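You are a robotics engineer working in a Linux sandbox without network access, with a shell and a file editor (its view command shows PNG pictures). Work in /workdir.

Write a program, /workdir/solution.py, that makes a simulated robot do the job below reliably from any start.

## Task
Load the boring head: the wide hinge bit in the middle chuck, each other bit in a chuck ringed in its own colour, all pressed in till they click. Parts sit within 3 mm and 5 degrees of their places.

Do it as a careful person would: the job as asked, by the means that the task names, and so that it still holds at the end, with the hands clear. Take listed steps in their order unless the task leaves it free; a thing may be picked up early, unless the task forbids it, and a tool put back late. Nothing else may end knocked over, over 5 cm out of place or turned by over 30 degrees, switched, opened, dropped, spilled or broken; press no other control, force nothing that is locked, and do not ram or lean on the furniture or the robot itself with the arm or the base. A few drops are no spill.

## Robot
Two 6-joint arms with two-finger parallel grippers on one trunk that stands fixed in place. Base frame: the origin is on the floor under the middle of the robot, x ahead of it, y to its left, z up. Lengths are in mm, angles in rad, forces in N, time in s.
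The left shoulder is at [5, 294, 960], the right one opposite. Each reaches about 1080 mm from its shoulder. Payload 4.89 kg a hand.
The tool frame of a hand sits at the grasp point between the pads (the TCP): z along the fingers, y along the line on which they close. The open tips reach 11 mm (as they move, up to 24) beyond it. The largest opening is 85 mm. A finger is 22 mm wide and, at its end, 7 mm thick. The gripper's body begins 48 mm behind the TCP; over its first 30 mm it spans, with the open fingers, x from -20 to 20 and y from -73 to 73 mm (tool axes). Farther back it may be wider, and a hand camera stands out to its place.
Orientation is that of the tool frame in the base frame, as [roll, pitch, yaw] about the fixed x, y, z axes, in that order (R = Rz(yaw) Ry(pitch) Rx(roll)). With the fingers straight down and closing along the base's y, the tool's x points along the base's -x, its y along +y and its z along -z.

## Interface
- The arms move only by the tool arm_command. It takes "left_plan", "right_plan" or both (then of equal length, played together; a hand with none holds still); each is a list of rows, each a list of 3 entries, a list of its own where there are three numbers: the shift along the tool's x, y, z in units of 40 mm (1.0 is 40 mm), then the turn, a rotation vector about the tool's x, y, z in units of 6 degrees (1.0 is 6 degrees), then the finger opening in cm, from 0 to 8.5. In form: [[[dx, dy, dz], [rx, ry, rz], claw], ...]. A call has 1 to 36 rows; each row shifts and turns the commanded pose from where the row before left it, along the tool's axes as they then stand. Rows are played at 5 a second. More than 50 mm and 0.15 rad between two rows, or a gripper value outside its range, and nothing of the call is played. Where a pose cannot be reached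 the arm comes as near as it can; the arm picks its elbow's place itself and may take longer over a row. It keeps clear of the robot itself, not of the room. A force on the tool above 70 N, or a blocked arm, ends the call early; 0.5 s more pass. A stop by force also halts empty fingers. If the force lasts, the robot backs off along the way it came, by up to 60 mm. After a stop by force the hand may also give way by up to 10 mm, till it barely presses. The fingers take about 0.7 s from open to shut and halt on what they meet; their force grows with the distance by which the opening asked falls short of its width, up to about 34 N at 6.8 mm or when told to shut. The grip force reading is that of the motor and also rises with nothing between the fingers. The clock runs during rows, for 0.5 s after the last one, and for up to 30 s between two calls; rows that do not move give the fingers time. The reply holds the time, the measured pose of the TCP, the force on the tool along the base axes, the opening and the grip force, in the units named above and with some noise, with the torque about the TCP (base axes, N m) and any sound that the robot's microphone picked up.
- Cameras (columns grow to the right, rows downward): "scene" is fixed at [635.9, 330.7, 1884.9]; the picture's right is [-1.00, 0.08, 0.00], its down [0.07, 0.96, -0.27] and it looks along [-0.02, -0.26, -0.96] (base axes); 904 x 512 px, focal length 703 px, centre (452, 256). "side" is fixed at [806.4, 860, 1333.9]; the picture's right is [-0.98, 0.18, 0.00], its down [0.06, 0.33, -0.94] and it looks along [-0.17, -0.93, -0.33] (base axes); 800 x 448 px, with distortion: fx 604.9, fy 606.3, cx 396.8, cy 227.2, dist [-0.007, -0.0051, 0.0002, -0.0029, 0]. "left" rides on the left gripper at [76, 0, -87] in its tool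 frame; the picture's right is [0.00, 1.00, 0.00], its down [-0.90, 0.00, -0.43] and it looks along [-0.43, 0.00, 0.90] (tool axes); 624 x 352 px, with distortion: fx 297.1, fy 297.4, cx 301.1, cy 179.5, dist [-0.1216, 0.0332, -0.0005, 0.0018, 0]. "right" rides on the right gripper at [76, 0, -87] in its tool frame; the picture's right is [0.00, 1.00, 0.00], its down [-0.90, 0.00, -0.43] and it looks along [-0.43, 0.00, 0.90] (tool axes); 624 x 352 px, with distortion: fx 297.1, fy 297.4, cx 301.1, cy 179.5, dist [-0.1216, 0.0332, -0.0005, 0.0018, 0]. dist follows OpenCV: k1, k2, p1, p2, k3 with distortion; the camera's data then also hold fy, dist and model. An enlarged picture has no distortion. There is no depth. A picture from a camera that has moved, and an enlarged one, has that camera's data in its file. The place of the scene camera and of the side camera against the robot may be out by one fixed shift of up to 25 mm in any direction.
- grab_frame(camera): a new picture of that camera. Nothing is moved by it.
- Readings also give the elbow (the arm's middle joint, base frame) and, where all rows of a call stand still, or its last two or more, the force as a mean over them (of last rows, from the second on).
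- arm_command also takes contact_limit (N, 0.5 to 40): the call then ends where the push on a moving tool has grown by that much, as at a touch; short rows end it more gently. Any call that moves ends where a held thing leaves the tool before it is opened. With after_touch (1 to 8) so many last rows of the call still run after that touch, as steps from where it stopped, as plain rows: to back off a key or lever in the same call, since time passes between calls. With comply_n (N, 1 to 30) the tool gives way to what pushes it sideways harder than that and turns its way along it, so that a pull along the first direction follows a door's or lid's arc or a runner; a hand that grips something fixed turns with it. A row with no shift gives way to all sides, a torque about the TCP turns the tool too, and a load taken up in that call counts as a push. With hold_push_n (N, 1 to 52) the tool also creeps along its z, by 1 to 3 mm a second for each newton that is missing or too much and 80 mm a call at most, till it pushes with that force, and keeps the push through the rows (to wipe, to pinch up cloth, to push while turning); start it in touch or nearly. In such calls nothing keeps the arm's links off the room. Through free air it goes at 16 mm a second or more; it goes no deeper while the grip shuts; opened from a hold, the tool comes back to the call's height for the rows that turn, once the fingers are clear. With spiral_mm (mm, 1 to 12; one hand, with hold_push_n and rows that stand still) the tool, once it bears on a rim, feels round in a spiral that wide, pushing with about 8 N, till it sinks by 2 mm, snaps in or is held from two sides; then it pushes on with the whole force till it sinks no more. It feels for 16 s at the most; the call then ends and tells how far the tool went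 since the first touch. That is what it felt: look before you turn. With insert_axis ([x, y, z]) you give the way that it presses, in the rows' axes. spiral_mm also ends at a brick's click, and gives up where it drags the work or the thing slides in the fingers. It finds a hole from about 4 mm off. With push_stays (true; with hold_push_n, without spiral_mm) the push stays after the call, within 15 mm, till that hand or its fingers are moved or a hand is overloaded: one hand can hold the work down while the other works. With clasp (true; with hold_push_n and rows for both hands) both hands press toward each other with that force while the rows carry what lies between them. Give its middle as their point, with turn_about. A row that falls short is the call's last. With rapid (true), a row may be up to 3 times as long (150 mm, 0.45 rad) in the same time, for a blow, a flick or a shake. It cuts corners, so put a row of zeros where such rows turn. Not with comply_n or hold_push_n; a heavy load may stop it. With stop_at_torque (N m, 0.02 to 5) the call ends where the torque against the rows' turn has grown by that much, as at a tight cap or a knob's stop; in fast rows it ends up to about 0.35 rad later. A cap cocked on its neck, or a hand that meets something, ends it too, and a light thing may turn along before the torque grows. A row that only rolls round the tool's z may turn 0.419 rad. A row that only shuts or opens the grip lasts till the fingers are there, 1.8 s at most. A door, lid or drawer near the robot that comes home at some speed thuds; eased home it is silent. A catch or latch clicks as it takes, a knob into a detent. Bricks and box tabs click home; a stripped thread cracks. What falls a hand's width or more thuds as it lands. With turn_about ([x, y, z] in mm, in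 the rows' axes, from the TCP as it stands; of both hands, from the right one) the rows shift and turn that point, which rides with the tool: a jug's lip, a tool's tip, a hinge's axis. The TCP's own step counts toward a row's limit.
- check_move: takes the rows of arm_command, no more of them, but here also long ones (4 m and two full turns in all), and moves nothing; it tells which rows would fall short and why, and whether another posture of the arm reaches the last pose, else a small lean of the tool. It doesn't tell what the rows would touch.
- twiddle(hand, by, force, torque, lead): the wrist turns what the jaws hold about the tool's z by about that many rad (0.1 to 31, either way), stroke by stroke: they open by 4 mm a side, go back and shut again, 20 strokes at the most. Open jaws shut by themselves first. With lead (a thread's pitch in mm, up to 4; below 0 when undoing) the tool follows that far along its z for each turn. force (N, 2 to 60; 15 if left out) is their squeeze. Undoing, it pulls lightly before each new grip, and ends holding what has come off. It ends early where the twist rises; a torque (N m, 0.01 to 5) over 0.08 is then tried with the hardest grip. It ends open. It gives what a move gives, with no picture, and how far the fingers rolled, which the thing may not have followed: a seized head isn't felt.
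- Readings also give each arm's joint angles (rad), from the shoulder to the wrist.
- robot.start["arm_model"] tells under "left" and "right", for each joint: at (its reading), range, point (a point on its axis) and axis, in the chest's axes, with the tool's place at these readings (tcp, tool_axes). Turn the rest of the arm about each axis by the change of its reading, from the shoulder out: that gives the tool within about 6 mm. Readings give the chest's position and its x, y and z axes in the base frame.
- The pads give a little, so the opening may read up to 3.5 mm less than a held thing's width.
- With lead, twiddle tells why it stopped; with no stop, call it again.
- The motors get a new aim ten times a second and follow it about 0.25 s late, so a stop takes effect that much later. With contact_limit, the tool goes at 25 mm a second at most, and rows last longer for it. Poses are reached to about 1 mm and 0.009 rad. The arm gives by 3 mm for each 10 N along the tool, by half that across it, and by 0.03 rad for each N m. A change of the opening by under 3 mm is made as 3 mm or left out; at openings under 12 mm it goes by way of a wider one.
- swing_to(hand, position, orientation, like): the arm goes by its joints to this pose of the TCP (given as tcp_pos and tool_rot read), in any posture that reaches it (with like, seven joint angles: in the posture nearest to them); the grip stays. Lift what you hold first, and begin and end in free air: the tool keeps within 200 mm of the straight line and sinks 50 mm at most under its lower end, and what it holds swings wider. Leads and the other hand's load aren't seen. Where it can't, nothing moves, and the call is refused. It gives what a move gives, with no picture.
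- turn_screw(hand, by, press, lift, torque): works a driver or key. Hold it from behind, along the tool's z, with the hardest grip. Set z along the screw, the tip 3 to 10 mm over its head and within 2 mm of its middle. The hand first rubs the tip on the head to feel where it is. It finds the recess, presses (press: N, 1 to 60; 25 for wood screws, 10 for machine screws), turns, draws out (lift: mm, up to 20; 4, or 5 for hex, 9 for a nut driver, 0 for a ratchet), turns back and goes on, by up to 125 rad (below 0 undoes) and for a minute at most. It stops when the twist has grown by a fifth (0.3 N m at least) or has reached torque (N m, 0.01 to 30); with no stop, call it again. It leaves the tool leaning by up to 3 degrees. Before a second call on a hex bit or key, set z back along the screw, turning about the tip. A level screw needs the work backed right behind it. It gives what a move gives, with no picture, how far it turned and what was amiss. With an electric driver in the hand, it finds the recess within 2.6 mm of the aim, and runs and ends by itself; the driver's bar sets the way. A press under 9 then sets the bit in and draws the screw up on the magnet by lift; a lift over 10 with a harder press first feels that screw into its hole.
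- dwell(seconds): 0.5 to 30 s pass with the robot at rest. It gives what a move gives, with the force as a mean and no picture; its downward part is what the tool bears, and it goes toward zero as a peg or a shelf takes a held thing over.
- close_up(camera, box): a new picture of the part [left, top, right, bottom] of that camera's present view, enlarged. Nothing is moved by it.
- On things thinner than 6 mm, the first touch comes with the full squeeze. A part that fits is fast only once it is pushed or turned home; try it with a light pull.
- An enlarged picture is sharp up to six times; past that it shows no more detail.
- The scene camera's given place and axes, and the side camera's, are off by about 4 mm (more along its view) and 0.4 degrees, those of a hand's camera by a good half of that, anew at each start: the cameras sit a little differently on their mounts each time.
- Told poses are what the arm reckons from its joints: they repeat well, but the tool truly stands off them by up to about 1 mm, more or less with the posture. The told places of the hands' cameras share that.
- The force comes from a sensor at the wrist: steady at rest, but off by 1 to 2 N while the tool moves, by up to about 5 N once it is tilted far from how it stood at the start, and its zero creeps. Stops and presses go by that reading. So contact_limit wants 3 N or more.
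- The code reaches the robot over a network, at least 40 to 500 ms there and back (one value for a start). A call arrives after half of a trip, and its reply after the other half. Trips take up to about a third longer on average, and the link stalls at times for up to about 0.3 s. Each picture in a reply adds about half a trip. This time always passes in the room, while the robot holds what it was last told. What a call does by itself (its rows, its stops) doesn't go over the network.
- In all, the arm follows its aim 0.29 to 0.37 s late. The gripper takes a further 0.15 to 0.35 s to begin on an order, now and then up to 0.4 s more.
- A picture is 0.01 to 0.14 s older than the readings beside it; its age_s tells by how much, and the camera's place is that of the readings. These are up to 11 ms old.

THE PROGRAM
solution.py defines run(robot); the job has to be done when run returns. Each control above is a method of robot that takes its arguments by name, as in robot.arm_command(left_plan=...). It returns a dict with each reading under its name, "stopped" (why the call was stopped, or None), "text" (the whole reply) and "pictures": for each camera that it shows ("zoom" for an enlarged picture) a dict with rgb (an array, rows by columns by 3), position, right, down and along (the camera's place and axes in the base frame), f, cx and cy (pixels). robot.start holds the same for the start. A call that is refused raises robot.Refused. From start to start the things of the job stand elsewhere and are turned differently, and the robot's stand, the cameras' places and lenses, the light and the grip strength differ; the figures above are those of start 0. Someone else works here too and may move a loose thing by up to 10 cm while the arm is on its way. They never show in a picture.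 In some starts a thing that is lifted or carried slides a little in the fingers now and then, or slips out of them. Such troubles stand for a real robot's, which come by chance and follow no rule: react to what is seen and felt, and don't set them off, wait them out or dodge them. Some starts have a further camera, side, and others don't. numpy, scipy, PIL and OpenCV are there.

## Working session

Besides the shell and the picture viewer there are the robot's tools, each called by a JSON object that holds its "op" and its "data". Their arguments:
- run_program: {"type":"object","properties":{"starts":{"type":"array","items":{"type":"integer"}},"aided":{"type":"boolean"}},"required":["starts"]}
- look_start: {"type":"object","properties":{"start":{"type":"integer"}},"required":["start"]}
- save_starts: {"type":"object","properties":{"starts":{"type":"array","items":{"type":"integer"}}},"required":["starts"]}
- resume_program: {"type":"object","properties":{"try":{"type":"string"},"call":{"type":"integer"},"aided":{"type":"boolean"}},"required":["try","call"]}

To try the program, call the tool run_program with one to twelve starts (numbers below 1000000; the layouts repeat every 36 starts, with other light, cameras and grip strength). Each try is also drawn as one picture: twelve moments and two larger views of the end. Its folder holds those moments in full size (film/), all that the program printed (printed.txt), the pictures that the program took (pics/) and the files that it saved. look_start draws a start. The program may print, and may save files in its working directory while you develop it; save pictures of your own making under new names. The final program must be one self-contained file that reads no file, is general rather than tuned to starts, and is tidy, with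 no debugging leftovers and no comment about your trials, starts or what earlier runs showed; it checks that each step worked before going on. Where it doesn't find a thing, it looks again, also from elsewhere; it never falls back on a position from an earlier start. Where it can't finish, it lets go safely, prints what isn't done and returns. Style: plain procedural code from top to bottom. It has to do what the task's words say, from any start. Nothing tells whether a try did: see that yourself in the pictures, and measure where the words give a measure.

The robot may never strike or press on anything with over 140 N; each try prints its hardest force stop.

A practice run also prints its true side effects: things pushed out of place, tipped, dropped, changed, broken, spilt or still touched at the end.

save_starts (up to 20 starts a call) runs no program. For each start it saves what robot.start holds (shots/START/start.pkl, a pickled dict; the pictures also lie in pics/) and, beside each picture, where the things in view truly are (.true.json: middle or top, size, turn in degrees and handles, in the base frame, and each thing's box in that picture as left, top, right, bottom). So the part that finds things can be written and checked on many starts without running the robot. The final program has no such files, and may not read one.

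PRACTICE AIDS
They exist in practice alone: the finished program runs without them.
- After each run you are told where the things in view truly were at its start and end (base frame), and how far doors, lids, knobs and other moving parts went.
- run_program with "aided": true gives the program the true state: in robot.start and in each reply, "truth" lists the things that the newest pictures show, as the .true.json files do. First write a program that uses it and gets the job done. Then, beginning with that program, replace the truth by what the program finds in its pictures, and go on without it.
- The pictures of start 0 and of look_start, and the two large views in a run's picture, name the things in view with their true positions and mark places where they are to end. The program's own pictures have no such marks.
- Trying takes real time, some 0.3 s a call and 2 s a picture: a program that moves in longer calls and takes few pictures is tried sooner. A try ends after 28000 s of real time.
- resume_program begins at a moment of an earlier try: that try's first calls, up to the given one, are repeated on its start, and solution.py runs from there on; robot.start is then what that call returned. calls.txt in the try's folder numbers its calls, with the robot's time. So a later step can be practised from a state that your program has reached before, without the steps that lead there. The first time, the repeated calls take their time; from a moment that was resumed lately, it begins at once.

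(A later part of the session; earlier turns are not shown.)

View /workdir/dev/m.jpg

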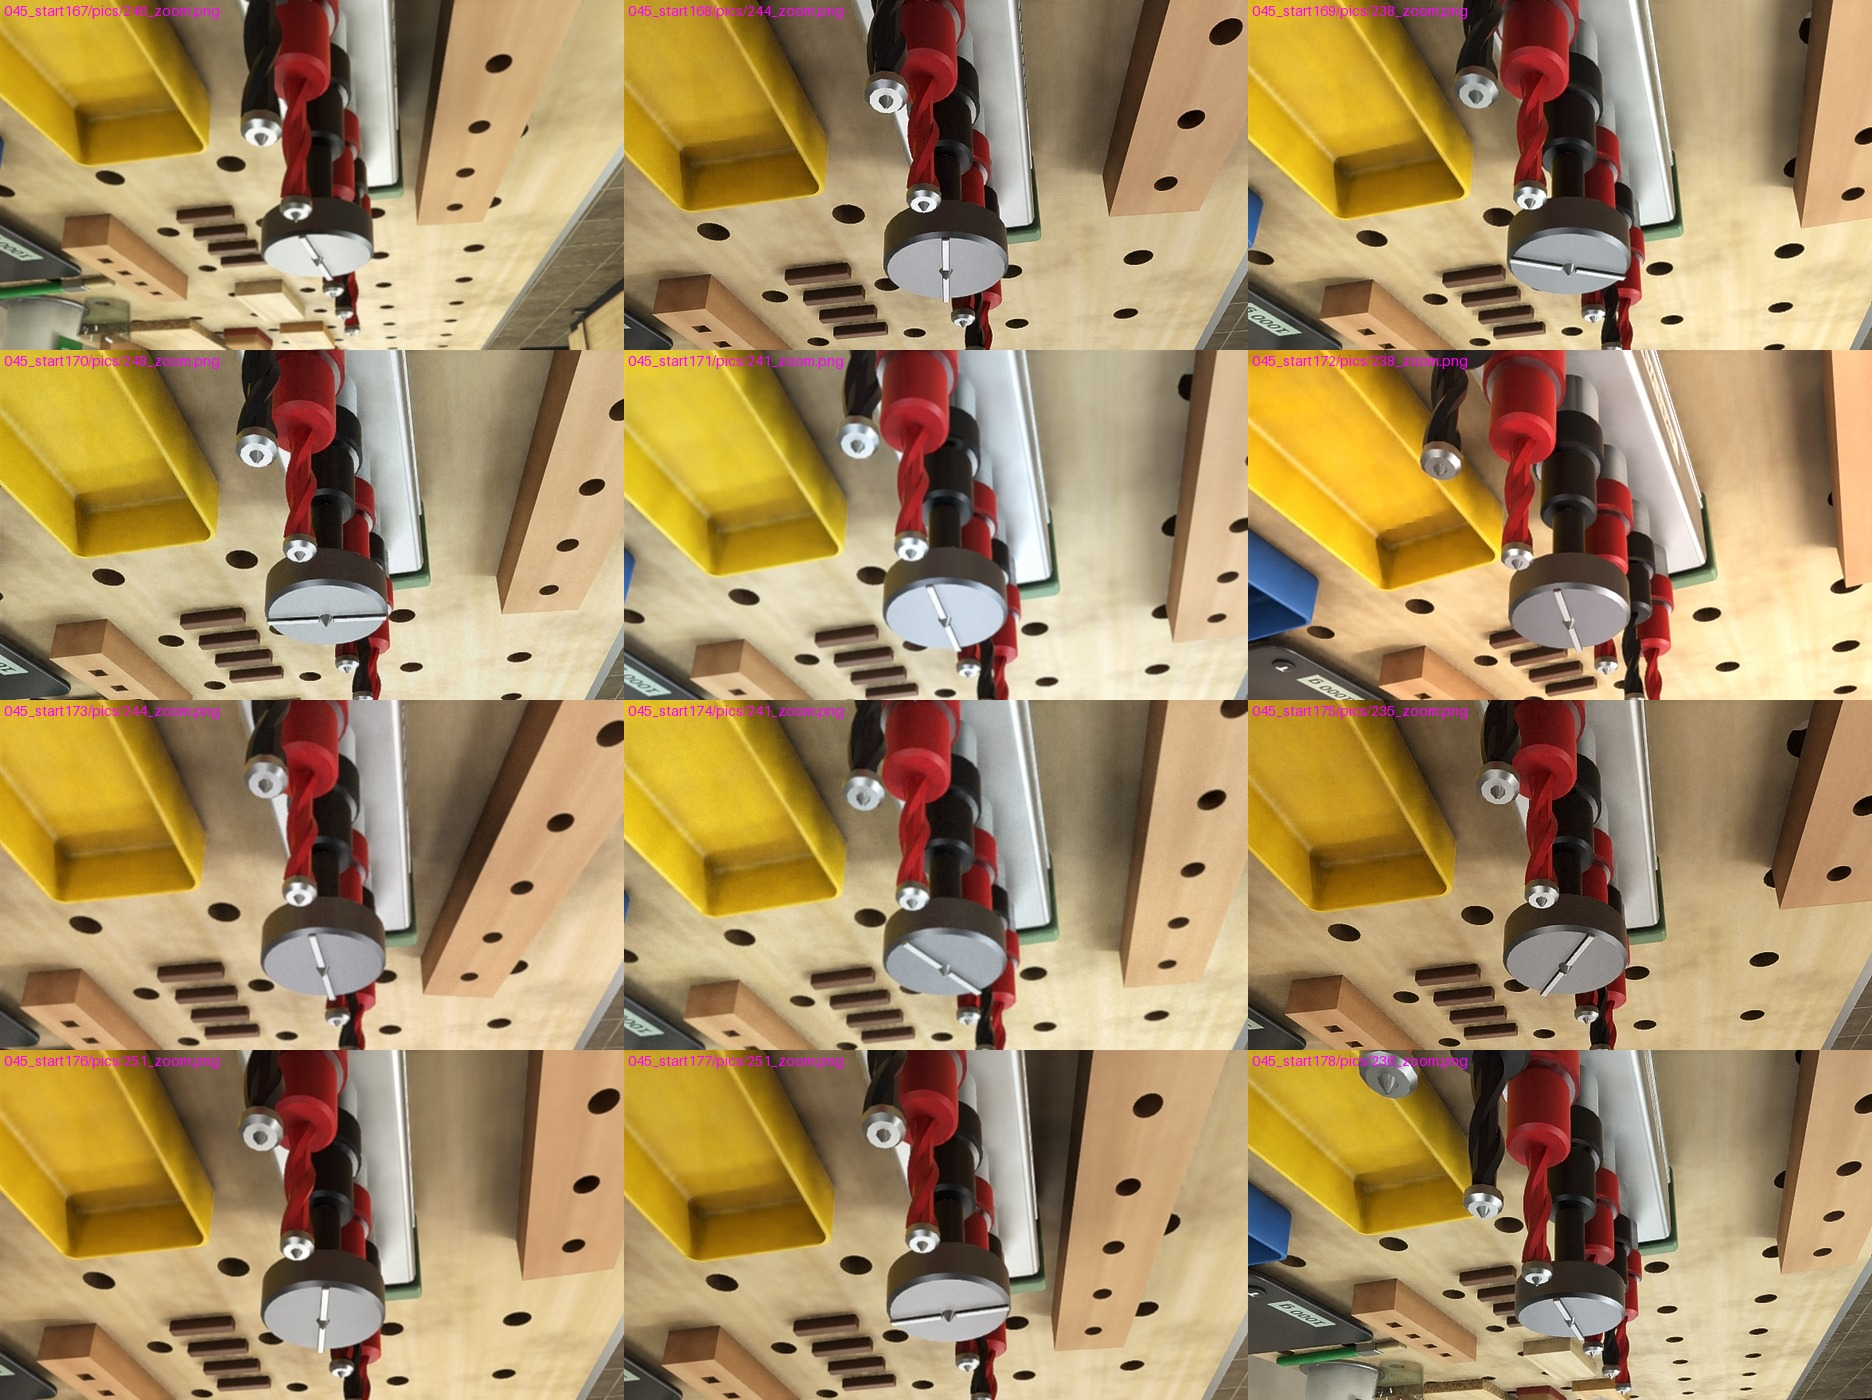

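{"op": "run_program", "data": {"starts": [179,180,181,182,183,184,185,186,187,188,189,190]}}

```text
start 179: the program ran to its end; ended at 430 s after 204 calls; force stops 0; side effects: none; picture: runs/046_start179/film.png
truly, at the start (base frame, mm): red dowel bit middle [649.0, 118.0, 949.0], turned -44.0 degrees; black dowel bit middle [552.0, 19.0, 949.0], turned -44.0 degrees; red dowel bit middle [617.0, 85.0, 949.0], turned -44.0 degrees; hinge bit middle [715.0, 64.0, 912.0], turned 47.0 degrees; red dowel bit middle [520.0, -14.0, 949.0], turned -44.0 degrees; black dowel bit middle [681.0, 151.0, 949.0], turned -44.0 degrees; red dowel bit middle [585.0, 52.0, 949.0], turned -44.0 degrees; bit block middle [617.0, 85.0, 915.0], turned -134.0 degrees; bench dog middle [720.0, -265.0, 898.0], turned -45.0 degrees; yellow parts tray middle [778.0, -113.0, 917.0], turned 45.0 degrees
truly, at the end (base frame, mm): red dowel bit middle [611.0, -110.0, 1007.0], turned -46.0 degrees; black dowel bit middle [724.0, 3.0, 1007.0], turned -36.0 degrees; red dowel bit middle [656.0, -65.0, 1007.0], turned -52.0 degrees; hinge bit middle [679.0, -43.0, 1006.0], turned 160.0 degrees; red dowel bit middle [747.0, 25.0, 1007.0], turned -48.0 degrees; black dowel bit middle [633.0, -88.0, 1007.0], turned -54.0 degrees; red dowel bit middle [702.0, -20.0, 1007.0], turned -36.0 degrees
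All the bits have clicked in.

start 180: the program ran to its end; ended at 446 s after 205 calls; force stops 0; side effects: none; picture: runs/046_start180/film.png
truly, at the start (base frame, mm): red dowel bit middle [831.0, 120.0, 949.0], turned -39.0 degrees; black dowel bit middle [745.0, 12.0, 949.0], turned -39.0 degrees; red dowel bit middle [802.0, 84.0, 949.0], turned -39.0 degrees; hinge bit middle [911.0, 268.0, 912.0], turned 102.0 degrees; red dowel bit middle [716.0, -24.0, 949.0], turned -39.0 degrees; black dowel bit middle [859.0, 156.0, 949.0], turned -39.0 degrees; red dowel bit middle [773.0, 48.0, 949.0], turned -39.0 degrees; bit block middle [802.0, 84.0, 915.0], turned -129.0 degrees
truly, at the end (base frame, mm): red dowel bit middle [788.0, -75.0, 1007.0], turned -6.0 degrees; black dowel bit middle [901.0, 38.0, 1007.0], turned -5.0 degrees; red dowel bit middle [833.0, -30.0, 1007.0], turned -47.0 degrees; hinge bit middle [856.0, -7.0, 1006.0], turned 174.0 degrees; red dowel bit middle [923.0, 61.0, 1007.0], turned -29.0 degrees; black dowel bit middle [810.0, -52.0, 1007.0], turned 27.0 degrees; red dowel bit middle [878.0, 15.0, 1007.0], turned -4.0 degrees
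All the bits have clicked in.

start 181: the program ran to its end; ended at 408 s after 191 calls; force stops 0; side effects: none; picture: runs/046_start181/film.png
truly, at the start (base frame, mm): red dowel bit middle [711.0, 97.0, 949.0], turned -43.0 degrees; black dowel bit middle [617.0, -4.0, 949.0], turned -43.0 degrees; red dowel bit middle [680.0, 64.0, 949.0], turned -43.0 degrees; hinge bit middle [838.0, 87.0, 915.0], turned -52.0 degrees; red dowel bit middle [586.0, -37.0, 949.0], turned -43.0 degrees; black dowel bit middle [743.0, 131.0, 949.0], turned -43.0 degrees; red dowel bit middle [649.0, 30.0, 949.0], turned -43.0 degrees; bit block middle [680.0, 64.0, 915.0], turned -133.0 degrees
truly, at the end (base frame, mm): red dowel bit middle [682.0, -110.0, 1007.0], turned -37.0 degrees; black dowel bit middle [794.0, 3.0, 1007.0], turned -32.0 degrees; red dowel bit middle [727.0, -65.0, 1007.0], turned -56.0 degrees; hinge bit middle [749.0, -42.0, 1006.0], turned -149.0 degrees; red dowel bit middle [817.0, 26.0, 1007.0], turned -48.0 degrees; black dowel bit middle [704.0, -88.0, 1007.0], turned -82.0 degrees; red dowel bit middle [772.0, -19.0, 1007.0], turned -31.0 degrees
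All the bits have clicked in.

start 182: the program ran to its end; ended at 448 s after 190 calls; force stops 0; side effects: none; picture: runs/046_start182/film.png
truly, at the start (base frame, mm): red dowel bit middle [691.0, 67.0, 949.0], turned -45.0 degrees; black dowel bit middle [594.0, -31.0, 949.0], turned -45.0 degrees; red dowel bit middle [659.0, 35.0, 949.0], turned -45.0 degrees; hinge bit middle [856.0, 154.0, 912.0], turned -95.0 degrees; red dowel bit middle [562.0, -64.0, 949.0], turned -45.0 degrees; black dowel bit middle [723.0, 100.0, 949.0], turned -45.0 degrees; red dowel bit middle [626.0, 2.0, 949.0], turned -45.0 degrees; bit block middle [659.0, 35.0, 915.0], turned -135.0 degrees
truly, at the end (base frame, mm): red dowel bit middle [681.0, -110.0, 1007.0], turned -38.0 degrees; black dowel bit middle [795.0, 3.0, 1007.0], turned -36.0 degrees; red dowel bit middle [727.0, -65.0, 1007.0], turned -49.0 degrees; hinge bit middle [749.0, -42.0, 1006.0], turned -179.0 degrees; red dowel bit middle [817.0, 26.0, 1007.0], turned -50.0 degrees; black dowel bit middle [704.0, -88.0, 1007.0], turned -59.0 degrees; red dowel bit middle [772.0, -20.0, 1007.0], turned -34.0 degrees
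All the bits have clicked in.

start 183: the program ran to its end; ended at 413 s after 203 calls; force stops 0; side effects: none; picture: runs/046_start183/film.png
truly, at the start (base frame, mm): red dowel bit middle [711.0, 113.0, 949.0], turned -43.0 degrees; black dowel bit middle [616.0, 12.0, 949.0], turned -43.0 degrees; red dowel bit middle [679.0, 79.0, 949.0], turned -43.0 degrees; hinge bit middle [816.0, 210.0, 912.0], turned 174.0 degrees; red dowel bit middle [585.0, -22.0, 949.0], turned -43.0 degrees; black dowel bit middle [742.0, 146.0, 949.0], turned -43.0 degrees; red dowel bit middle [648.0, 45.0, 949.0], turned -43.0 degrees; bit block middle [679.0, 79.0, 915.0], turned -133.0 degrees; bench dog middle [720.0, -265.0, 898.0], turned -45.0 degrees; yellow parts tray middle [778.0, -113.0, 917.0], turned 45.0 degrees
truly, at the end (base frame, mm): red dowel bit middle [611.0, -110.0, 1007.0], turned -36.0 degrees; black dowel bit middle [724.0, 3.0, 1007.0], turned -32.0 degrees; red dowel bit middle [656.0, -65.0, 1006.0], turned -52.0 degrees; hinge bit middle [679.0, -42.0, 1006.0], turned -133.0 degrees; red dowel bit middle [747.0, 25.0, 1006.0], turned -43.0 degrees; black dowel bit middle [633.0, -88.0, 1007.0], turned -50.0 degrees; red dowel bit middle [701.0, -20.0, 1007.0], turned -41.0 degrees
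All the bits have clicked in.

start 184: the program ran to its end; ended at 450 s after 207 calls; force stops 0; side effects: none; picture: runs/046_start184/film.png
truly, at the start (base frame, mm): red dowel bit middle [708.0, 213.0, 949.0], turned -42.0 degrees; black dowel bit middle [615.0, 111.0, 949.0], turned -42.0 degrees; red dowel bit middle [677.0, 179.0, 949.0], turned -42.0 degrees; hinge bit middle [813.0, 250.0, 912.0], turned 164.0 degrees; red dowel bit middle [584.0, 77.0, 949.0], turned -42.0 degrees; black dowel bit middle [738.0, 247.0, 949.0], turned -42.0 degrees; red dowel bit middle [646.0, 145.0, 949.0], turned -42.0 degrees; bit block middle [677.0, 179.0, 915.0], turned -132.0 degrees; bench dog middle [790.0, -124.0, 898.0], turned -45.0 degrees
truly, at the end (base frame, mm): red dowel bit middle [681.0, 31.0, 1007.0], turned -2.0 degrees; black dowel bit middle [795.0, 144.0, 1007.0], turned 9.0 degrees; red dowel bit middle [727.0, 76.0, 1006.0], turned -46.0 degrees; hinge bit middle [749.0, 99.0, 1006.0], turned -151.0 degrees; red dowel bit middle [817.0, 167.0, 1007.0], turned -33.0 degrees; black dowel bit middle [704.0, 54.0, 1007.0], turned 50.0 degrees; red dowel bit middle [772.0, 121.0, 1007.0], turned 9.0 degrees
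All the bits have clicked in.

start 185: the program ran to its end; ended at 444 s after 216 calls; force stops 0; side effects: none; picture: runs/046_start185/film.png
truly, at the start (base frame, mm): red dowel bit middle [762.0, 142.0, 949.0], turned -44.0 degrees; black dowel bit middle [666.0, 42.0, 949.0], turned -44.0 degrees; red dowel bit middle [730.0, 109.0, 949.0], turned -44.0 degrees; hinge bit middle [902.0, 248.0, 912.0], turned 124.0 degrees; red dowel bit middle [634.0, 9.0, 949.0], turned -44.0 degrees; black dowel bit middle [794.0, 175.0, 949.0], turned -44.0 degrees; red dowel bit middle [698.0, 76.0, 949.0], turned -44.0 degrees; bit block middle [730.0, 109.0, 915.0], turned -134.0 degrees
truly, at the end (base frame, mm): red dowel bit middle [752.0, -39.0, 1007.0], turned -2.0 degrees; black dowel bit middle [865.0, 73.0, 1007.0], turned -3.0 degrees; red dowel bit middle [798.0, 6.0, 1007.0], turned -37.0 degrees; hinge bit middle [820.0, 28.0, 1006.0], turned 162.0 degrees; red dowel bit middle [888.0, 96.0, 1007.0], turned -35.0 degrees; black dowel bit middle [775.0, -17.0, 1007.0], turned 35.0 degrees; red dowel bit middle [843.0, 51.0, 1007.0], turned -3.0 degrees
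Trouble: the bit is not in the fingers
All the bits have clicked in.

start 186: the program ran to its end; ended at 394 s after 195 calls; force stops 0; side effects: none; picture: runs/046_start186/film.png
truly, at the start (base frame, mm): red dowel bit middle [783.0, 111.0, 949.0], turned -55.0 degrees; black dowel bit middle [670.0, 32.0, 949.0], turned -55.0 degrees; red dowel bit middle [746.0, 84.0, 949.0], turned -55.0 degrees; hinge bit middle [855.0, 224.0, 912.0], turned 160.0 degrees; red dowel bit middle [633.0, 5.0, 949.0], turned -55.0 degrees; black dowel bit middle [821.0, 137.0, 949.0], turned -55.0 degrees; red dowel bit middle [708.0, 58.0, 949.0], turned -55.0 degrees
truly, at the end (base frame, mm): red dowel bit middle [717.0, -75.0, 1007.0], turned -50.0 degrees; black dowel bit middle [830.0, 38.0, 1007.0], turned -44.0 degrees; red dowel bit middle [762.0, -30.0, 1007.0], turned -59.0 degrees; hinge bit middle [785.0, -7.0, 1006.0], turned -163.0 degrees; red dowel bit middle [853.0, 61.0, 1007.0], turned -54.0 degrees; black dowel bit middle [739.0, -52.0, 1007.0], turned -55.0 degrees; red dowel bit middle [808.0, 16.0, 1007.0], turned -43.0 degrees
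All the bits have clicked in.

start 187: the program ran to its end; ended at 384 s after 192 calls; force stops 0; side effects: none; picture: runs/046_start187/film.png
truly, at the start (base frame, mm): red dowel bit middle [813.0, 218.0, 949.0], turned -43.0 degrees; black dowel bit middle [718.0, 118.0, 949.0], turned -43.0 degrees; red dowel bit middle [781.0, 185.0, 949.0], turned -43.0 degrees; hinge bit middle [862.0, 366.0, 912.0], turned 143.0 degrees; red dowel bit middle [686.0, 85.0, 949.0], turned -43.0 degrees; black dowel bit middle [844.0, 252.0, 949.0], turned -43.0 degrees; red dowel bit middle [749.0, 151.0, 949.0], turned -43.0 degrees
truly, at the end (base frame, mm): red dowel bit middle [717.0, -4.0, 1007.0], turned -2.0 degrees; black dowel bit middle [830.0, 109.0, 1007.0], turned 4.0 degrees; red dowel bit middle [762.0, 41.0, 1007.0], turned -54.0 degrees; hinge bit middle [785.0, 64.0, 1006.0], turned -145.0 degrees; red dowel bit middle [853.0, 131.0, 1007.0], turned -37.0 degrees; black dowel bit middle [739.0, 18.0, 1007.0], turned 43.0 degrees; red dowel bit middle [807.0, 86.0, 1007.0], turned -3.0 degrees
All the bits have clicked in.

start 188: the program ran to its end; ended at 419 s after 211 calls; force stops 0; side effects: none; picture: runs/046_start188/film.png
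truly, at the start (base frame, mm): red dowel bit middle [682.0, 118.0, 949.0], turned -48.0 degrees; black dowel bit middle [579.0, 26.0, 949.0], turned -48.0 degrees; red dowel bit middle [648.0, 87.0, 949.0], turned -48.0 degrees; hinge bit middle [744.0, 228.0, 912.0], turned 124.0 degrees; red dowel bit middle [545.0, -5.0, 949.0], turned -48.0 degrees; black dowel bit middle [716.0, 149.0, 949.0], turned -48.0 degrees; red dowel bit middle [613.0, 57.0, 949.0], turned -48.0 degrees; bit block middle [648.0, 87.0, 915.0], turned -138.0 degrees
truly, at the end (base frame, mm): red dowel bit middle [611.0, -110.0, 1007.0], turned -41.0 degrees; black dowel bit middle [724.0, 3.0, 1007.0], turned -46.0 degrees; red dowel bit middle [656.0, -65.0, 1007.0], turned -53.0 degrees; hinge bit middle [679.0, -42.0, 1006.0], turned 166.0 degrees; red dowel bit middle [747.0, 26.0, 1007.0], turned -48.0 degrees; black dowel bit middle [633.0, -87.0, 1007.0], turned -53.0 degrees; red dowel bit middle [701.0, -20.0, 1007.0], turned -42.0 degrees
Trouble: the bit is not in the fingers
All the bits have clicked in.

start 189: the program ran to its end; ended at 427 s after 204 calls; force stops 0; side effects: none; picture: runs/046_start189/film.png
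truly, at the start (base frame, mm): red dowel bit middle [771.0, 114.0, 949.0], turned -41.0 degrees; black dowel bit middle [681.0, 10.0, 949.0], turned -41.0 degrees; red dowel bit middle [741.0, 80.0, 949.0], turned -41.0 degrees; hinge bit middle [863.0, 208.0, 912.0], turned 147.0 degrees; red dowel bit middle [651.0, -25.0, 949.0], turned -41.0 degrees; black dowel bit middle [801.0, 149.0, 949.0], turned -41.0 degrees; red dowel bit middle [711.0, 45.0, 949.0], turned -41.0 degrees; bit block middle [741.0, 80.0, 915.0], turned -131.0 degrees
truly, at the end (base frame, mm): red dowel bit middle [681.0, -110.0, 1007.0], turned -33.0 degrees; black dowel bit middle [795.0, 3.0, 1007.0], turned -31.0 degrees; red dowel bit middle [727.0, -65.0, 1007.0], turned -51.0 degrees; hinge bit middle [749.0, -42.0, 1006.0], turned -93.0 degrees; red dowel bit middle [817.0, 26.0, 1007.0], turned -46.0 degrees; black dowel bit middle [704.0, -88.0, 1007.0], turned -60.0 degrees; red dowel bit middle [772.0, -20.0, 1007.0], turned -30.0 degrees
All the bits have clicked in.

start 190: the program ran to its end; ended at 369 s after 194 calls; force stops 0; side effects: none; picture: runs/046_start190/film.png
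truly, at the start (base frame, mm): red dowel bit middle [667.0, 104.0, 949.0], turned -44.0 degrees; black dowel bit middle [572.0, 5.0, 949.0], turned -44.0 degrees; red dowel bit middle [635.0, 71.0, 949.0], turned -44.0 degrees; hinge bit middle [787.0, 219.0, 912.0], turned -165.0 degrees; red dowel bit middle [540.0, -28.0, 949.0], turned -44.0 degrees; black dowel bit middle [699.0, 137.0, 949.0], turned -44.0 degrees; red dowel bit middle [603.0, 38.0, 949.0], turned -44.0 degrees; bit block middle [635.0, 71.0, 915.0], turned -134.0 degrees; bench dog middle [755.0, -230.0, 898.0], turned -45.0 degrees; yellow parts tray middle [813.0, -78.0, 917.0], turned 45.0 degrees; bench dog middle [823.0, -162.0, 898.0], turned -45.0 degrees
truly, at the end (base frame, mm): red dowel bit middle [646.0, -75.0, 1007.0], turned -35.0 degrees; black dowel bit middle [759.0, 38.0, 1007.0], turned -33.0 degrees; red dowel bit middle [691.0, -30.0, 1007.0], turned -48.0 degrees; hinge bit middle [714.0, -7.0, 1006.0], turned -156.0 degrees; red dowel bit middle [782.0, 61.0, 1007.0], turned -43.0 degrees; black dowel bit middle [669.0, -52.0, 1007.0], turned -57.0 degrees; red dowel bit middle [737.0, 16.0, 1007.0], turned -41.0 degrees
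All the bits have clicked in.
```

{"op": "run_program", "data": {"starts": [191,192,193,194,195,196,197,198,199,320,321,322]}}

```text
start 191: the program ran to its end; ended at 412 s after 201 calls; force stops 0; side effects: none; picture: runs/047_start191/film.png
truly, at the start (base frame, mm): red dowel bit middle [652.0, 109.0, 949.0], turned -47.0 degrees; black dowel bit middle [552.0, 14.0, 949.0], turned -47.0 degrees; red dowel bit middle [619.0, 77.0, 949.0], turned -47.0 degrees; hinge bit middle [719.0, 223.0, 912.0], turned 135.0 degrees; red dowel bit middle [519.0, -18.0, 949.0], turned -47.0 degrees; black dowel bit middle [685.0, 140.0, 949.0], turned -47.0 degrees; red dowel bit middle [585.0, 45.0, 949.0], turned -47.0 degrees; bit block middle [619.0, 77.0, 915.0], turned -137.0 degrees; bench dog middle [720.0, -265.0, 898.0], turned -45.0 degrees
truly, at the end (base frame, mm): red dowel bit middle [611.0, -110.0, 1007.0], turned -38.0 degrees; black dowel bit middle [724.0, 3.0, 1007.0], turned -43.0 degrees; red dowel bit middle [656.0, -65.0, 1007.0], turned -48.0 degrees; hinge bit middle [679.0, -42.0, 1006.0], turned -131.0 degrees; red dowel bit middle [747.0, 25.0, 1007.0], turned -47.0 degrees; black dowel bit middle [633.0, -88.0, 1007.0], turned -57.0 degrees; red dowel bit middle [701.0, -20.0, 1007.0], turned -32.0 degrees
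All the bits have clicked in.

start 192: the program ran to its end; ended at 887 s after 510 calls; force stops 0; side effects: none; picture: runs/047_start192/film.png
truly, at the start (base frame, mm): red dowel bit middle [702.0, 159.0, 949.0], turned -44.0 degrees; black dowel bit middle [606.0, 59.0, 949.0], turned -44.0 degrees; red dowel bit middle [670.0, 126.0, 949.0], turned -44.0 degrees; hinge bit middle [764.0, 120.0, 912.0], turned 31.0 degrees; red dowel bit middle [574.0, 26.0, 949.0], turned -44.0 degrees; black dowel bit middle [734.0, 192.0, 949.0], turned -44.0 degrees; red dowel bit middle [638.0, 92.0, 949.0], turned -44.0 degrees; bit block middle [670.0, 126.0, 915.0], turned -134.0 degrees
truly, at the end (base frame, mm): red dowel bit middle [646.0, -75.0, 1007.0], turned -41.0 degrees; black dowel bit middle [759.0, 39.0, 1007.0], turned -34.0 degrees; red dowel bit middle [691.0, -30.0, 1007.0], turned -58.0 degrees; hinge bit middle [778.0, -106.0, 927.0], turned -106.0 degrees; red dowel bit middle [782.0, 61.0, 1007.0], turned -45.0 degrees; black dowel bit middle [669.0, -52.0, 1007.0], turned -54.0 degrees; red dowel bit middle [737.0, 16.0, 1007.0], turned -42.0 degrees
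Trouble: the fingers did not close on the hinge bit
Trouble: the bit is not in the fingers
Trouble: no hinge bit is to be seen
Trouble: the hinge bit is not where it was
Trouble: no hinge bit is to be seen
Not done: no bit has clicked into chucks [3].

start 193: the program ran to its end; ended at 688 s after 268 calls; force stops 0; side effects: none; picture: runs/047_start193/film.png
truly, at the start (base frame, mm): red dowel bit middle [786.0, 18.0, 949.0], turned -46.0 degrees; black dowel bit middle [687.0, -78.0, 949.0], turned -46.0 degrees; red dowel bit middle [753.0, -14.0, 949.0], turned -46.0 degrees; hinge bit middle [811.0, -30.0, 912.0], turned 162.0 degrees; red dowel bit middle [654.0, -110.0, 949.0], turned -46.0 degrees; black dowel bit middle [819.0, 50.0, 949.0], turned -46.0 degrees; red dowel bit middle [720.0, -46.0, 949.0], turned -46.0 degrees; bit block middle [753.0, -14.0, 915.0], turned -136.0 degrees
truly, at the end (base frame, mm): red dowel bit middle [752.0, -180.0, 1007.0], turned -31.0 degrees; black dowel bit middle [865.0, -68.0, 1007.0], turned -31.0 degrees; red dowel bit middle [798.0, -136.0, 1007.0], turned -64.0 degrees; hinge bit middle [820.0, -113.0, 1006.0], turned 113.0 degrees; red dowel bit middle [888.0, -45.0, 1007.0], turned -48.0 degrees; black dowel bit middle [775.0, -158.0, 1007.0], turned -61.0 degrees; red dowel bit middle [843.0, -90.0, 1007.0], turned -31.0 degrees
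Trouble: the bit is not in the fingers
Trouble: the bit is not in the fingers
Trouble: the bit is not in the fingers
Trouble: the fingers met something on their way to the bit
All the bits have clicked in.

start 194: the program ran to its end; ended at 382 s after 193 calls; force stops 0; side effects: none; picture: runs/047_start194/film.png
truly, at the start (base frame, mm): red dowel bit middle [743.0, 89.0, 949.0], turned -45.0 degrees; black dowel bit middle [646.0, -8.0, 949.0], turned -45.0 degrees; red dowel bit middle [711.0, 57.0, 949.0], turned -45.0 degrees; hinge bit middle [825.0, 215.0, 912.0], turned 41.0 degrees; red dowel bit middle [613.0, -41.0, 949.0], turned -45.0 degrees; black dowel bit middle [776.0, 122.0, 949.0], turned -45.0 degrees; red dowel bit middle [678.0, 24.0, 949.0], turned -45.0 degrees; bit block middle [711.0, 57.0, 915.0], turned -135.0 degrees
truly, at the end (base frame, mm): red dowel bit middle [646.0, -146.0, 1007.0], turned -38.0 degrees; black dowel bit middle [759.0, -33.0, 1007.0], turned -34.0 degrees; red dowel bit middle [691.0, -101.0, 1007.0], turned -55.0 degrees; hinge bit middle [714.0, -78.0, 1006.0], turned -134.0 degrees; red dowel bit middle [782.0, -10.0, 1007.0], turned -50.0 degrees; black dowel bit middle [669.0, -123.0, 1007.0], turned -62.0 degrees; red dowel bit middle [737.0, -55.0, 1007.0], turned -34.0 degrees
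All the bits have clicked in.

start 195: the program ran to its end; ended at 383 s after 188 calls; force stops 0; side effects: none; picture: runs/047_start195/film.png
truly, at the start (base frame, mm): red dowel bit middle [750.0, 170.0, 949.0], turned -41.0 degrees; black dowel bit middle [659.0, 67.0, 949.0], turned -41.0 degrees; red dowel bit middle [720.0, 136.0, 949.0], turned -41.0 degrees; hinge bit middle [885.0, 275.0, 912.0], turned -127.0 degrees; red dowel bit middle [629.0, 32.0, 949.0], turned -41.0 degrees; black dowel bit middle [780.0, 205.0, 949.0], turned -41.0 degrees; red dowel bit middle [689.0, 101.0, 949.0], turned -41.0 degrees; bit block middle [720.0, 136.0, 915.0], turned -131.0 degrees
truly, at the end (base frame, mm): red dowel bit middle [717.0, -4.0, 1007.0], turned 4.0 degrees; black dowel bit middle [830.0, 109.0, 1007.0], turned 7.0 degrees; red dowel bit middle [762.0, 41.0, 1007.0], turned -50.0 degrees; hinge bit middle [785.0, 64.0, 1006.0], turned -173.0 degrees; red dowel bit middle [853.0, 132.0, 1007.0], turned -31.0 degrees; black dowel bit middle [740.0, 18.0, 1007.0], turned 49.0 degrees; red dowel bit middle [808.0, 86.0, 1007.0], turned 8.0 degrees
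All the bits have clicked in.

start 196: the program ran to its end; ended at 519 s after 222 calls; force stops 0; side effects: none; picture: runs/047_start196/film.png
truly, at the start (base frame, mm): red dowel bit middle [726.0, 109.0, 949.0], turned -48.0 degrees; black dowel bit middle [624.0, 16.0, 949.0], turned -48.0 degrees; red dowel bit middle [692.0, 78.0, 949.0], turned -48.0 degrees; hinge bit middle [821.0, 99.0, 912.0], turned 61.0 degrees; red dowel bit middle [590.0, -15.0, 949.0], turned -48.0 degrees; black dowel bit middle [760.0, 139.0, 949.0], turned -48.0 degrees; red dowel bit middle [658.0, 47.0, 949.0], turned -48.0 degrees; bit block middle [692.0, 78.0, 915.0], turned -138.0 degrees
truly, at the end (base frame, mm): red dowel bit middle [717.0, -75.0, 1007.0], turned -44.0 degrees; black dowel bit middle [830.0, 38.0, 1007.0], turned -34.0 degrees; red dowel bit middle [762.0, -30.0, 1007.0], turned -54.0 degrees; hinge bit middle [785.0, -7.0, 1006.0], turned -125.0 degrees; red dowel bit middle [853.0, 61.0, 1007.0], turned -46.0 degrees; black dowel bit middle [740.0, -52.0, 1007.0], turned -58.0 degrees; red dowel bit middle [807.0, 16.0, 1007.0], turned -40.0 degrees
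All the bits have clicked in.

start 197: the program ran to its end; ended at 437 s after 215 calls; force stops 0; side effects: none; picture: runs/047_start197/film.png
truly, at the start (base frame, mm): red dowel bit middle [729.0, 18.0, 949.0], turned -46.0 degrees; black dowel bit middle [630.0, -78.0, 949.0], turned -46.0 degrees; red dowel bit middle [696.0, -14.0, 949.0], turned -46.0 degrees; hinge bit middle [885.0, 124.0, 912.0], turned 162.0 degrees; red dowel bit middle [597.0, -110.0, 949.0], turned -46.0 degrees; black dowel bit middle [762.0, 50.0, 949.0], turned -46.0 degrees; red dowel bit middle [663.0, -46.0, 949.0], turned -46.0 degrees
truly, at the end (base frame, mm): red dowel bit middle [717.0, -146.0, 1007.0], turned -32.0 degrees; black dowel bit middle [830.0, -33.0, 1007.0], turned -31.0 degrees; red dowel bit middle [762.0, -100.0, 1007.0], turned -52.0 degrees; hinge bit middle [785.0, -78.0, 1006.0], turned 173.0 degrees; red dowel bit middle [853.0, -10.0, 1007.0], turned -47.0 degrees; black dowel bit middle [740.0, -123.0, 1007.0], turned -56.0 degrees; red dowel bit middle [807.0, -55.0, 1007.0], turned -30.0 degrees
Trouble: the hinge bit cannot be taken as planned
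All the bits have clicked in.

start 198: the program ran to its end; ended at 401 s after 196 calls; force stops 0; side effects: none; picture: runs/047_start198/film.png
truly, at the start (base frame, mm): red dowel bit middle [785.0, 128.0, 949.0], turned -55.0 degrees; black dowel bit middle [672.0, 48.0, 949.0], turned -55.0 degrees; red dowel bit middle [747.0, 101.0, 949.0], turned -55.0 degrees; hinge bit middle [939.0, 234.0, 912.0], turned -12.0 degrees; red dowel bit middle [634.0, 22.0, 949.0], turned -55.0 degrees; black dowel bit middle [822.0, 154.0, 949.0], turned -55.0 degrees; red dowel bit middle [709.0, 75.0, 949.0], turned -55.0 degrees; bit block middle [747.0, 101.0, 915.0], turned -145.0 degrees
truly, at the end (base frame, mm): red dowel bit middle [752.0, -39.0, 1007.0], turned -13.0 degrees; black dowel bit middle [865.0, 74.0, 1007.0], turned -14.0 degrees; red dowel bit middle [798.0, 6.0, 1007.0], turned -60.0 degrees; hinge bit middle [820.0, 29.0, 1006.0], turned -153.0 degrees; red dowel bit middle [888.0, 97.0, 1007.0], turned -44.0 degrees; black dowel bit middle [775.0, -16.0, 1007.0], turned -59.0 degrees; red dowel bit middle [843.0, 51.0, 1007.0], turned -4.0 degrees
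All the bits have clicked in.

start 199: the program ran to its end; ended at 405 s after 201 calls; force stops 0; side effects: none; picture: runs/047_start199/film.png
truly, at the start (base frame, mm): red dowel bit middle [737.0, 199.0, 949.0], turned -43.0 degrees; black dowel bit middle [643.0, 98.0, 949.0], turned -43.0 degrees; red dowel bit middle [706.0, 165.0, 949.0], turned -43.0 degrees; hinge bit middle [813.0, 178.0, 912.0], turned 106.0 degrees; red dowel bit middle [612.0, 64.0, 949.0], turned -43.0 degrees; black dowel bit middle [768.0, 232.0, 949.0], turned -43.0 degrees; red dowel bit middle [674.0, 131.0, 949.0], turned -43.0 degrees; bit block middle [706.0, 165.0, 915.0], turned -133.0 degrees
truly, at the end (base frame, mm): red dowel bit middle [717.0, -4.0, 1007.0], turned -3.0 degrees; black dowel bit middle [830.0, 109.0, 1007.0], turned 9.0 degrees; red dowel bit middle [762.0, 41.0, 1007.0], turned -53.0 degrees; hinge bit middle [785.0, 64.0, 1006.0], turned 173.0 degrees; red dowel bit middle [853.0, 131.0, 1007.0], turned -34.0 degrees; black dowel bit middle [740.0, 18.0, 1007.0], turned 47.0 degrees; red dowel bit middle [808.0, 86.0, 1007.0], turned 5.0 degrees
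All the bits have clicked in.

start 320: the program ran to its end; ended at 392 s after 201 calls; force stops 0; side effects: none; picture: runs/047_start320/film.png
truly, at the start (base frame, mm): red dowel bit middle [739.0, 166.0, 949.0], turned -40.0 degrees; black dowel bit middle [649.0, 61.0, 949.0], turned -40.0 degrees; red dowel bit middle [709.0, 131.0, 949.0], turned -40.0 degrees; hinge bit middle [823.0, 328.0, 912.0], turned 177.0 degrees; red dowel bit middle [619.0, 26.0, 949.0], turned -40.0 degrees; black dowel bit middle [769.0, 201.0, 949.0], turned -40.0 degrees; red dowel bit middle [679.0, 96.0, 949.0], turned -40.0 degrees; bench dog middle [826.0, -159.0, 898.0], turned -45.0 degrees; bit block middle [709.0, 131.0, 915.0], turned -130.0 degrees
truly, at the end (base frame, mm): red dowel bit middle [717.0, -4.0, 1007.0], turned 8.0 degrees; black dowel bit middle [830.0, 109.0, 1007.0], turned 13.0 degrees; red dowel bit middle [762.0, 41.0, 1007.0], turned -43.0 degrees; hinge bit middle [785.0, 64.0, 1006.0], turned -166.0 degrees; red dowel bit middle [853.0, 132.0, 1007.0], turned -28.0 degrees; black dowel bit middle [740.0, 18.0, 1007.0], turned 54.0 degrees; red dowel bit middle [808.0, 86.0, 1007.0], turned 7.0 degrees
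All the bits have clicked in.

start 321: the program ran to its end; ended at 403 s after 196 calls; force stops 0; side effects: none; picture: runs/047_start321/film.png
truly, at the start (base frame, mm): red dowel bit middle [797.0, 30.0, 949.0], turned -50.0 degrees; black dowel bit middle [691.0, -58.0, 949.0], turned -50.0 degrees; red dowel bit middle [761.0, 1.0, 949.0], turned -50.0 degrees; hinge bit middle [889.0, 38.0, 912.0], turned -138.0 degrees; red dowel bit middle [656.0, -88.0, 949.0], turned -50.0 degrees; black dowel bit middle [832.0, 60.0, 949.0], turned -50.0 degrees; red dowel bit middle [726.0, -29.0, 949.0], turned -50.0 degrees; bench dog middle [790.0, -336.0, 898.0], turned -45.0 degrees
truly, at the end (base frame, mm): red dowel bit middle [682.0, -181.0, 1007.0], turned -44.0 degrees; black dowel bit middle [795.0, -68.0, 1007.0], turned -35.0 degrees; red dowel bit middle [727.0, -135.0, 1007.0], turned -59.0 degrees; hinge bit middle [749.0, -113.0, 1006.0], turned -121.0 degrees; red dowel bit middle [817.0, -45.0, 1007.0], turned -54.0 degrees; black dowel bit middle [704.0, -158.0, 1007.0], turned -54.0 degrees; red dowel bit middle [772.0, -90.0, 1007.0], turned -34.0 degrees
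All the bits have clicked in.

start 322: the program ran to its end; ended at 366 s after 189 calls; force stops 0; side effects: none; picture: runs/047_start322/film.png
truly, at the start (base frame, mm): red dowel bit middle [781.0, 230.0, 949.0], turned -43.0 degrees; black dowel bit middle [687.0, 129.0, 949.0], turned -43.0 degrees; red dowel bit middle [750.0, 196.0, 949.0], turned -43.0 degrees; hinge bit middle [877.0, 183.0, 914.0], turned 17.0 degrees; red dowel bit middle [656.0, 95.0, 949.0], turned -43.0 degrees; black dowel bit middle [812.0, 264.0, 949.0], turned -43.0 degrees; red dowel bit middle [718.0, 163.0, 949.0], turned -43.0 degrees
truly, at the end (base frame, mm): red dowel bit middle [717.0, -4.0, 1007.0], turned -2.0 degrees; black dowel bit middle [830.0, 109.0, 1007.0], turned 11.0 degrees; red dowel bit middle [762.0, 41.0, 1007.0], turned -57.0 degrees; hinge bit middle [784.0, 64.0, 1006.0], turned -135.0 degrees; red dowel bit middle [853.0, 132.0, 1007.0], turned -34.0 degrees; black dowel bit middle [740.0, 18.0, 1007.0], turned 48.0 degrees; red dowel bit middle [807.0, 86.0, 1007.0], turned -1.0 degrees
All the bits have clicked in.
```

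View /workdir/runs/047_start192/film.png

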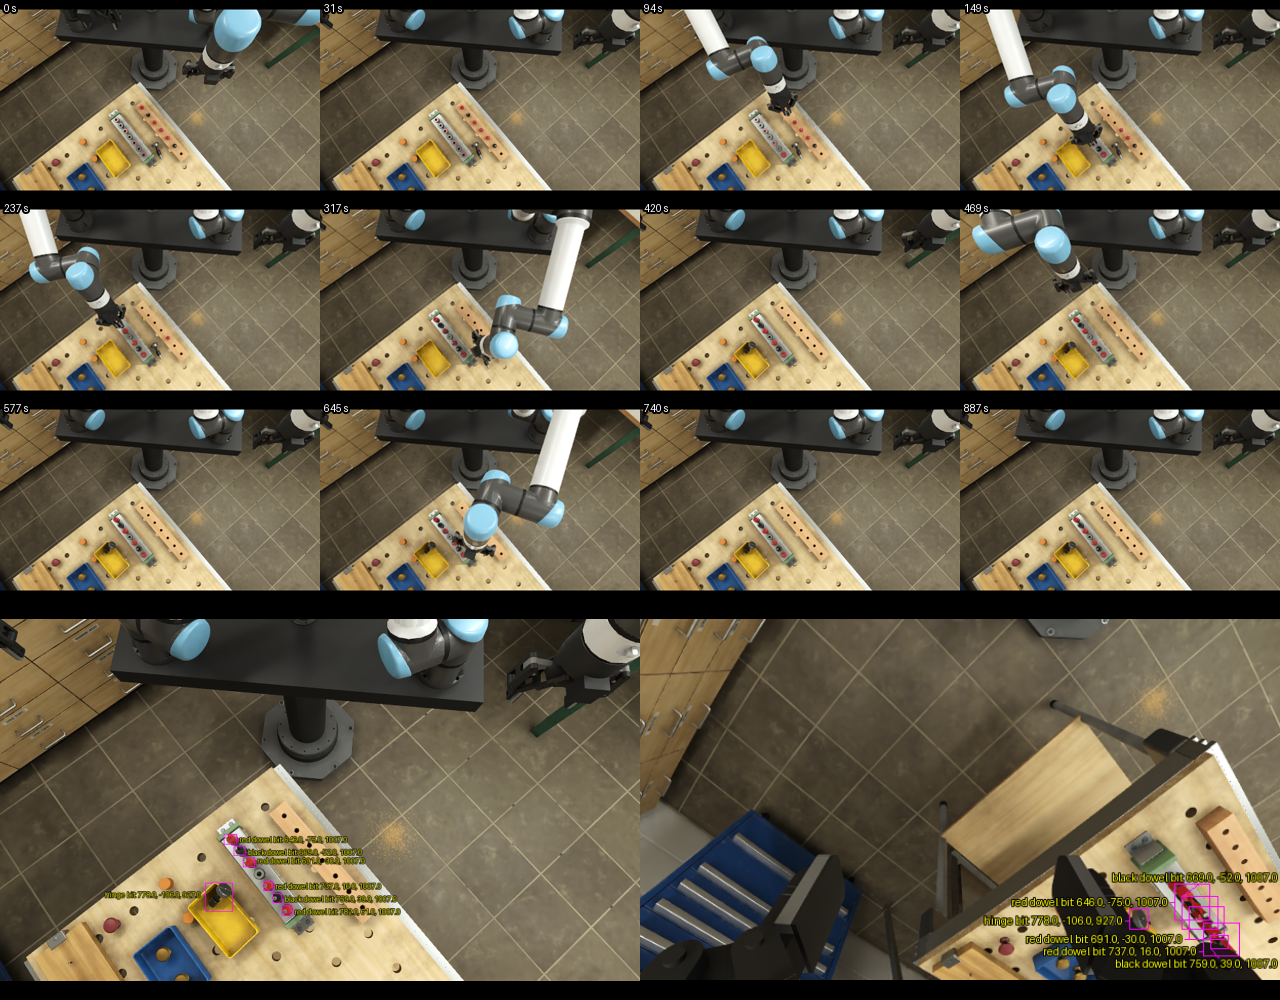

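```bash
cd /workdir; ls runs/047_start192/pics | grep png | tr '\n' ' ' | cut -c1-1500; echo; sed -n 155,215p runs/047_start192/calls.txt | tr '\n' ';'; cat dev/res.sh; cat dev/resume.py; cat dev/inject.py
```

```text
000_left.png 000_right.png 000_scene.png 000_side.png 004_scene.png 005_zoom.png 008_left.png 009_zoom.png 014_right.png 015_zoom.png 018_scene.png 019_scene.png 020_zoom.png 021_scene.png 024_zoom.png 032_zoom.png 042_zoom.png 052_zoom.png 054_zoom.png 062_zoom.png 071_zoom.png 080_zoom.png 082_zoom.png 090_zoom.png 100_zoom.png 109_zoom.png 111_zoom.png 119_zoom.png 127_zoom.png 136_zoom.png 138_zoom.png 145_zoom.png 153_zoom.png 161_zoom.png 163_zoom.png 170_zoom.png 178_zoom.png 186_zoom.png 188_scene.png 189_zoom.png 190_scene.png 191_scene.png 192_zoom.png 193_scene.png 195_zoom.png 204_scene.png 205_zoom.png 206_scene.png 207_scene.png 208_zoom.png 209_scene.png 211_zoom.png 223_zoom.png 232_scene.png 233_zoom.png 234_scene.png 235_scene.png 236_zoom.png 237_zoom.png 238_zoom.png 239_zoom.png 240_zoom.png 241_zoom.png 242_zoom.png 244_left.png 245_zoom.png 246_zoom.png 247_zoom.png 249_zoom.png 250_zoom.png 251_zoom.png 252_zoom.png 254_left.png 255_zoom.png 256_zoom.png 257_zoom.png 258_zoom.png 259_zoom.png 260_zoom.png 261_zoom.png 262_zoom.png 263_zoom.png 264_zoom.png 268_right.png 269_zoom.png 270_zoom.png 271_zoom.png 272_zoom.png 273_zoom.png 274_zoom.png 275_zoom.png 278_left.png 279_zoom.png 280_zoom.png 281_zoom.png 282_zoom.png 283_zoom.png 284_zoom.png 286_zoom.png 287_zoom.png 288_zoom.png 289_zoom.png 290_zoom.png 291_zoom.png 292_zoom.png 295_right.png 296_zoom.png 297_zoom.png 298_zoom.png 299_zoom.png 300_zoom.png 301_zoom.png 302_zoom.png 303_zoom.pn

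155 288.7 s grab_frame;156 290.2 s close_up;157 290.6 s grab_frame;158 290.8 s grab_frame;159 299.4 s close_up;160 300.3 s grab_frame;161 313.6 s arm_command;162 313.6 s close_up;163 317.3 s arm_command;164 320.1 s arm_command;165 322.2 s arm_command;166 324.4 s arm_command;167 326.2 s arm_command;168 327.9 s arm_command;169 333.3 s arm_command;170 333.4 s grab_frame;171 335.2 s close_up;172 335.7 s grab_frame;173 335.8 s grab_frame;174 344.7 s close_up;175 345.6 s grab_frame;176 359.0 s arm_command;177 359.2 s close_up;178 362.9 s arm_command;179 365.6 s arm_command;180 367.7 s arm_command;181 369.5 s arm_command;182 377.5 s arm_command;183 380.7 s arm_command;184 382.8 s arm_command;185 384.6 s arm_command;186 390.7 s arm_command;187 390.7 s close_up;188 394.6 s arm_command;189 397.4 s arm_command;190 399.5 s arm_command;191 401.3 s arm_command;192 412.9 s arm_command;193 414.6 s arm_command;194 420.2 s arm_command;195 420.3 s grab_frame;196 422.1 s close_up;197 422.6 s grab_frame;198 422.7 s grab_frame;199 429.0 s close_up;200 429.5 s close_up;201 430.1 s close_up;202 430.6 s close_up;203 431.2 s close_up;204 431.8 s close_up;205 432.3 s close_up;206 438.4 s arm_command;207 438.5 s grab_frame;208 444.0 s close_up;209 444.5 s close_up;210 445.0 s close_up;211 445.4 s close_up;212 445.9 s close_up;213 446.4 s close_up;214 446.8 s close_up;215 450.1 s arm_command;#!/bin/bash
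cd /workdir; cat src/*.py dev/log.py dev/resume.py > solution.py; echo "def run(robot): _resume(robot, '$1', $2, $3)" >> solution.py; python3 -m py_compile solution.py

# ---- resume with the state of an earlier run
def _resume(robot, name, n, chucks):
    job = _load(robot, name, n); job.__dict__.setdefault('leeway', 0); job.rack, job.loose, job.blocked = None, [], []
    try:
        for chuck in chucks:
            job.patience, job.leeway = 14, 0
            while job.patience > 0 and not job.grip and not attempt(job, load, chuck):
                attempt(job, free_hand)
                job.patience, job.leeway = job.patience - 1, min(job.leeway + 1.5, 3)
        attempt(job, park)
    except Exception: print('CRASH', _tb.format_exc())
    print('END done', job.done, 'real %.0f' % (_time.time() - _S.t0))


# ---- injected drops
import os as _os
_no = int(_os.getcwd().split('start')[-1]) if 'start' in _os.getcwd() else 0
_rng = np.random.default_rng(_no)
_S.mode = _no % 4; _S.drops = {int(_rng.choice([4, 5]))} if _S.mode != 0 else {6}; _S.carries = 0
_travel = travel
def _drop(job):
    job.openings[job.hand] = job.grip.width + 8; play(job, [], rest=5); set_fingers(job, 0)
    check_grip(job)
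def travel(job, goal, slide=0.0):
    if slide and length(pose_of(job, job.hand)[0] - goal[0]) > 40:
        _S.carries += 1
        if _S.carries - 1 in _S.drops and _S.mode in (0, 3):
            balls = np.vstack([hand_balls(finger_gap(job)), held_balls(job.grip.held, slide)])
            path = route(job, job.hand, pose_of(job, job.hand), goal, balls, known_solids(job))
            k = int(_rng.integers(4, 9))
            play(job, path[:k], rest=1)
            print('Trouble INJECTED at row %d of %d' % (k, len(path)), job.grip.held.kind, in_room(job.grip.held, pose_of(job, job.hand)).foot)
            _drop(job)
    return _travel(job, goal, slide)
_tap = tap_for_bore
def tap_for_bore(job, seat, hold):
    if _S.carries - 1 in _S.drops and _S.mode in (1, 2):
        _S.drops = set()
        if _S.mode == 2: job.grip.origin = make_bit(seat.kind, job.grip.origin.foot, -UP + 0.001)
        raise RuntimeError('INJECTED put back %d' % _S.mode)
    return _tap(job, seat, hold)
```

```bash
cd /workdir; P=runs/047_start192/pics; python3 - <<'E'
from PIL import Image
P='runs/047_start192/pics/'
fs=['236_zoom','237_zoom','238_zoom','244_left','268_right','278_left','295_right','269_zoom','296_zoom']
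W=Image.new('RGB',(624*3,352*3))
from PIL import ImageDraw
for k,f in enumerate(fs):
    i=Image.open(P+f+'.png').convert('RGB').resize((624,352)); ImageDraw.Draw(i).text((4,2),f,fill=(255,0,255),font_size=16); W.paste(i,((k%3)*624,(k//3)*352))
W.save('dev/m.jpg',quality=90)
E
ls $P | grep -E "(left|right|scene).png" | tr '\n' ' '; cat $P/236_zoom.json
```

```text
000_left.png 000_right.png 000_scene.png 004_scene.png 008_left.png 014_right.png 018_scene.png 019_scene.png 021_scene.png 188_scene.png 190_scene.png 191_scene.png 193_scene.png 204_scene.png 206_scene.png 207_scene.png 209_scene.png 232_scene.png 234_scene.png 235_scene.png 244_left.png 254_left.png 268_right.png 278_left.png 295_right.png 307_left.png 319_right.png 331_left.png 345_scene.png 347_scene.png 348_scene.png 357_left.png 366_left.png 382_right.png 391_left.png 407_right.png 419_left.png 432_right.png 442_scene.png 447_scene.png 449_scene.png 450_scene.png 459_left.png 468_left.png 481_right.png 493_left.png 507_right.png 520_left.png 532_right.png 544_left.png {"position": [719.8, 109.9, 1820.9], "right": [-0.099, 0.9951, 0.0], "down": [0.9692, 0.0964, -0.2266], "along": [-0.2255, -0.0224, -0.974], "f": 2949.5, "cx": 595.1, "cy": 412.9, "age_s": 0.042}
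```

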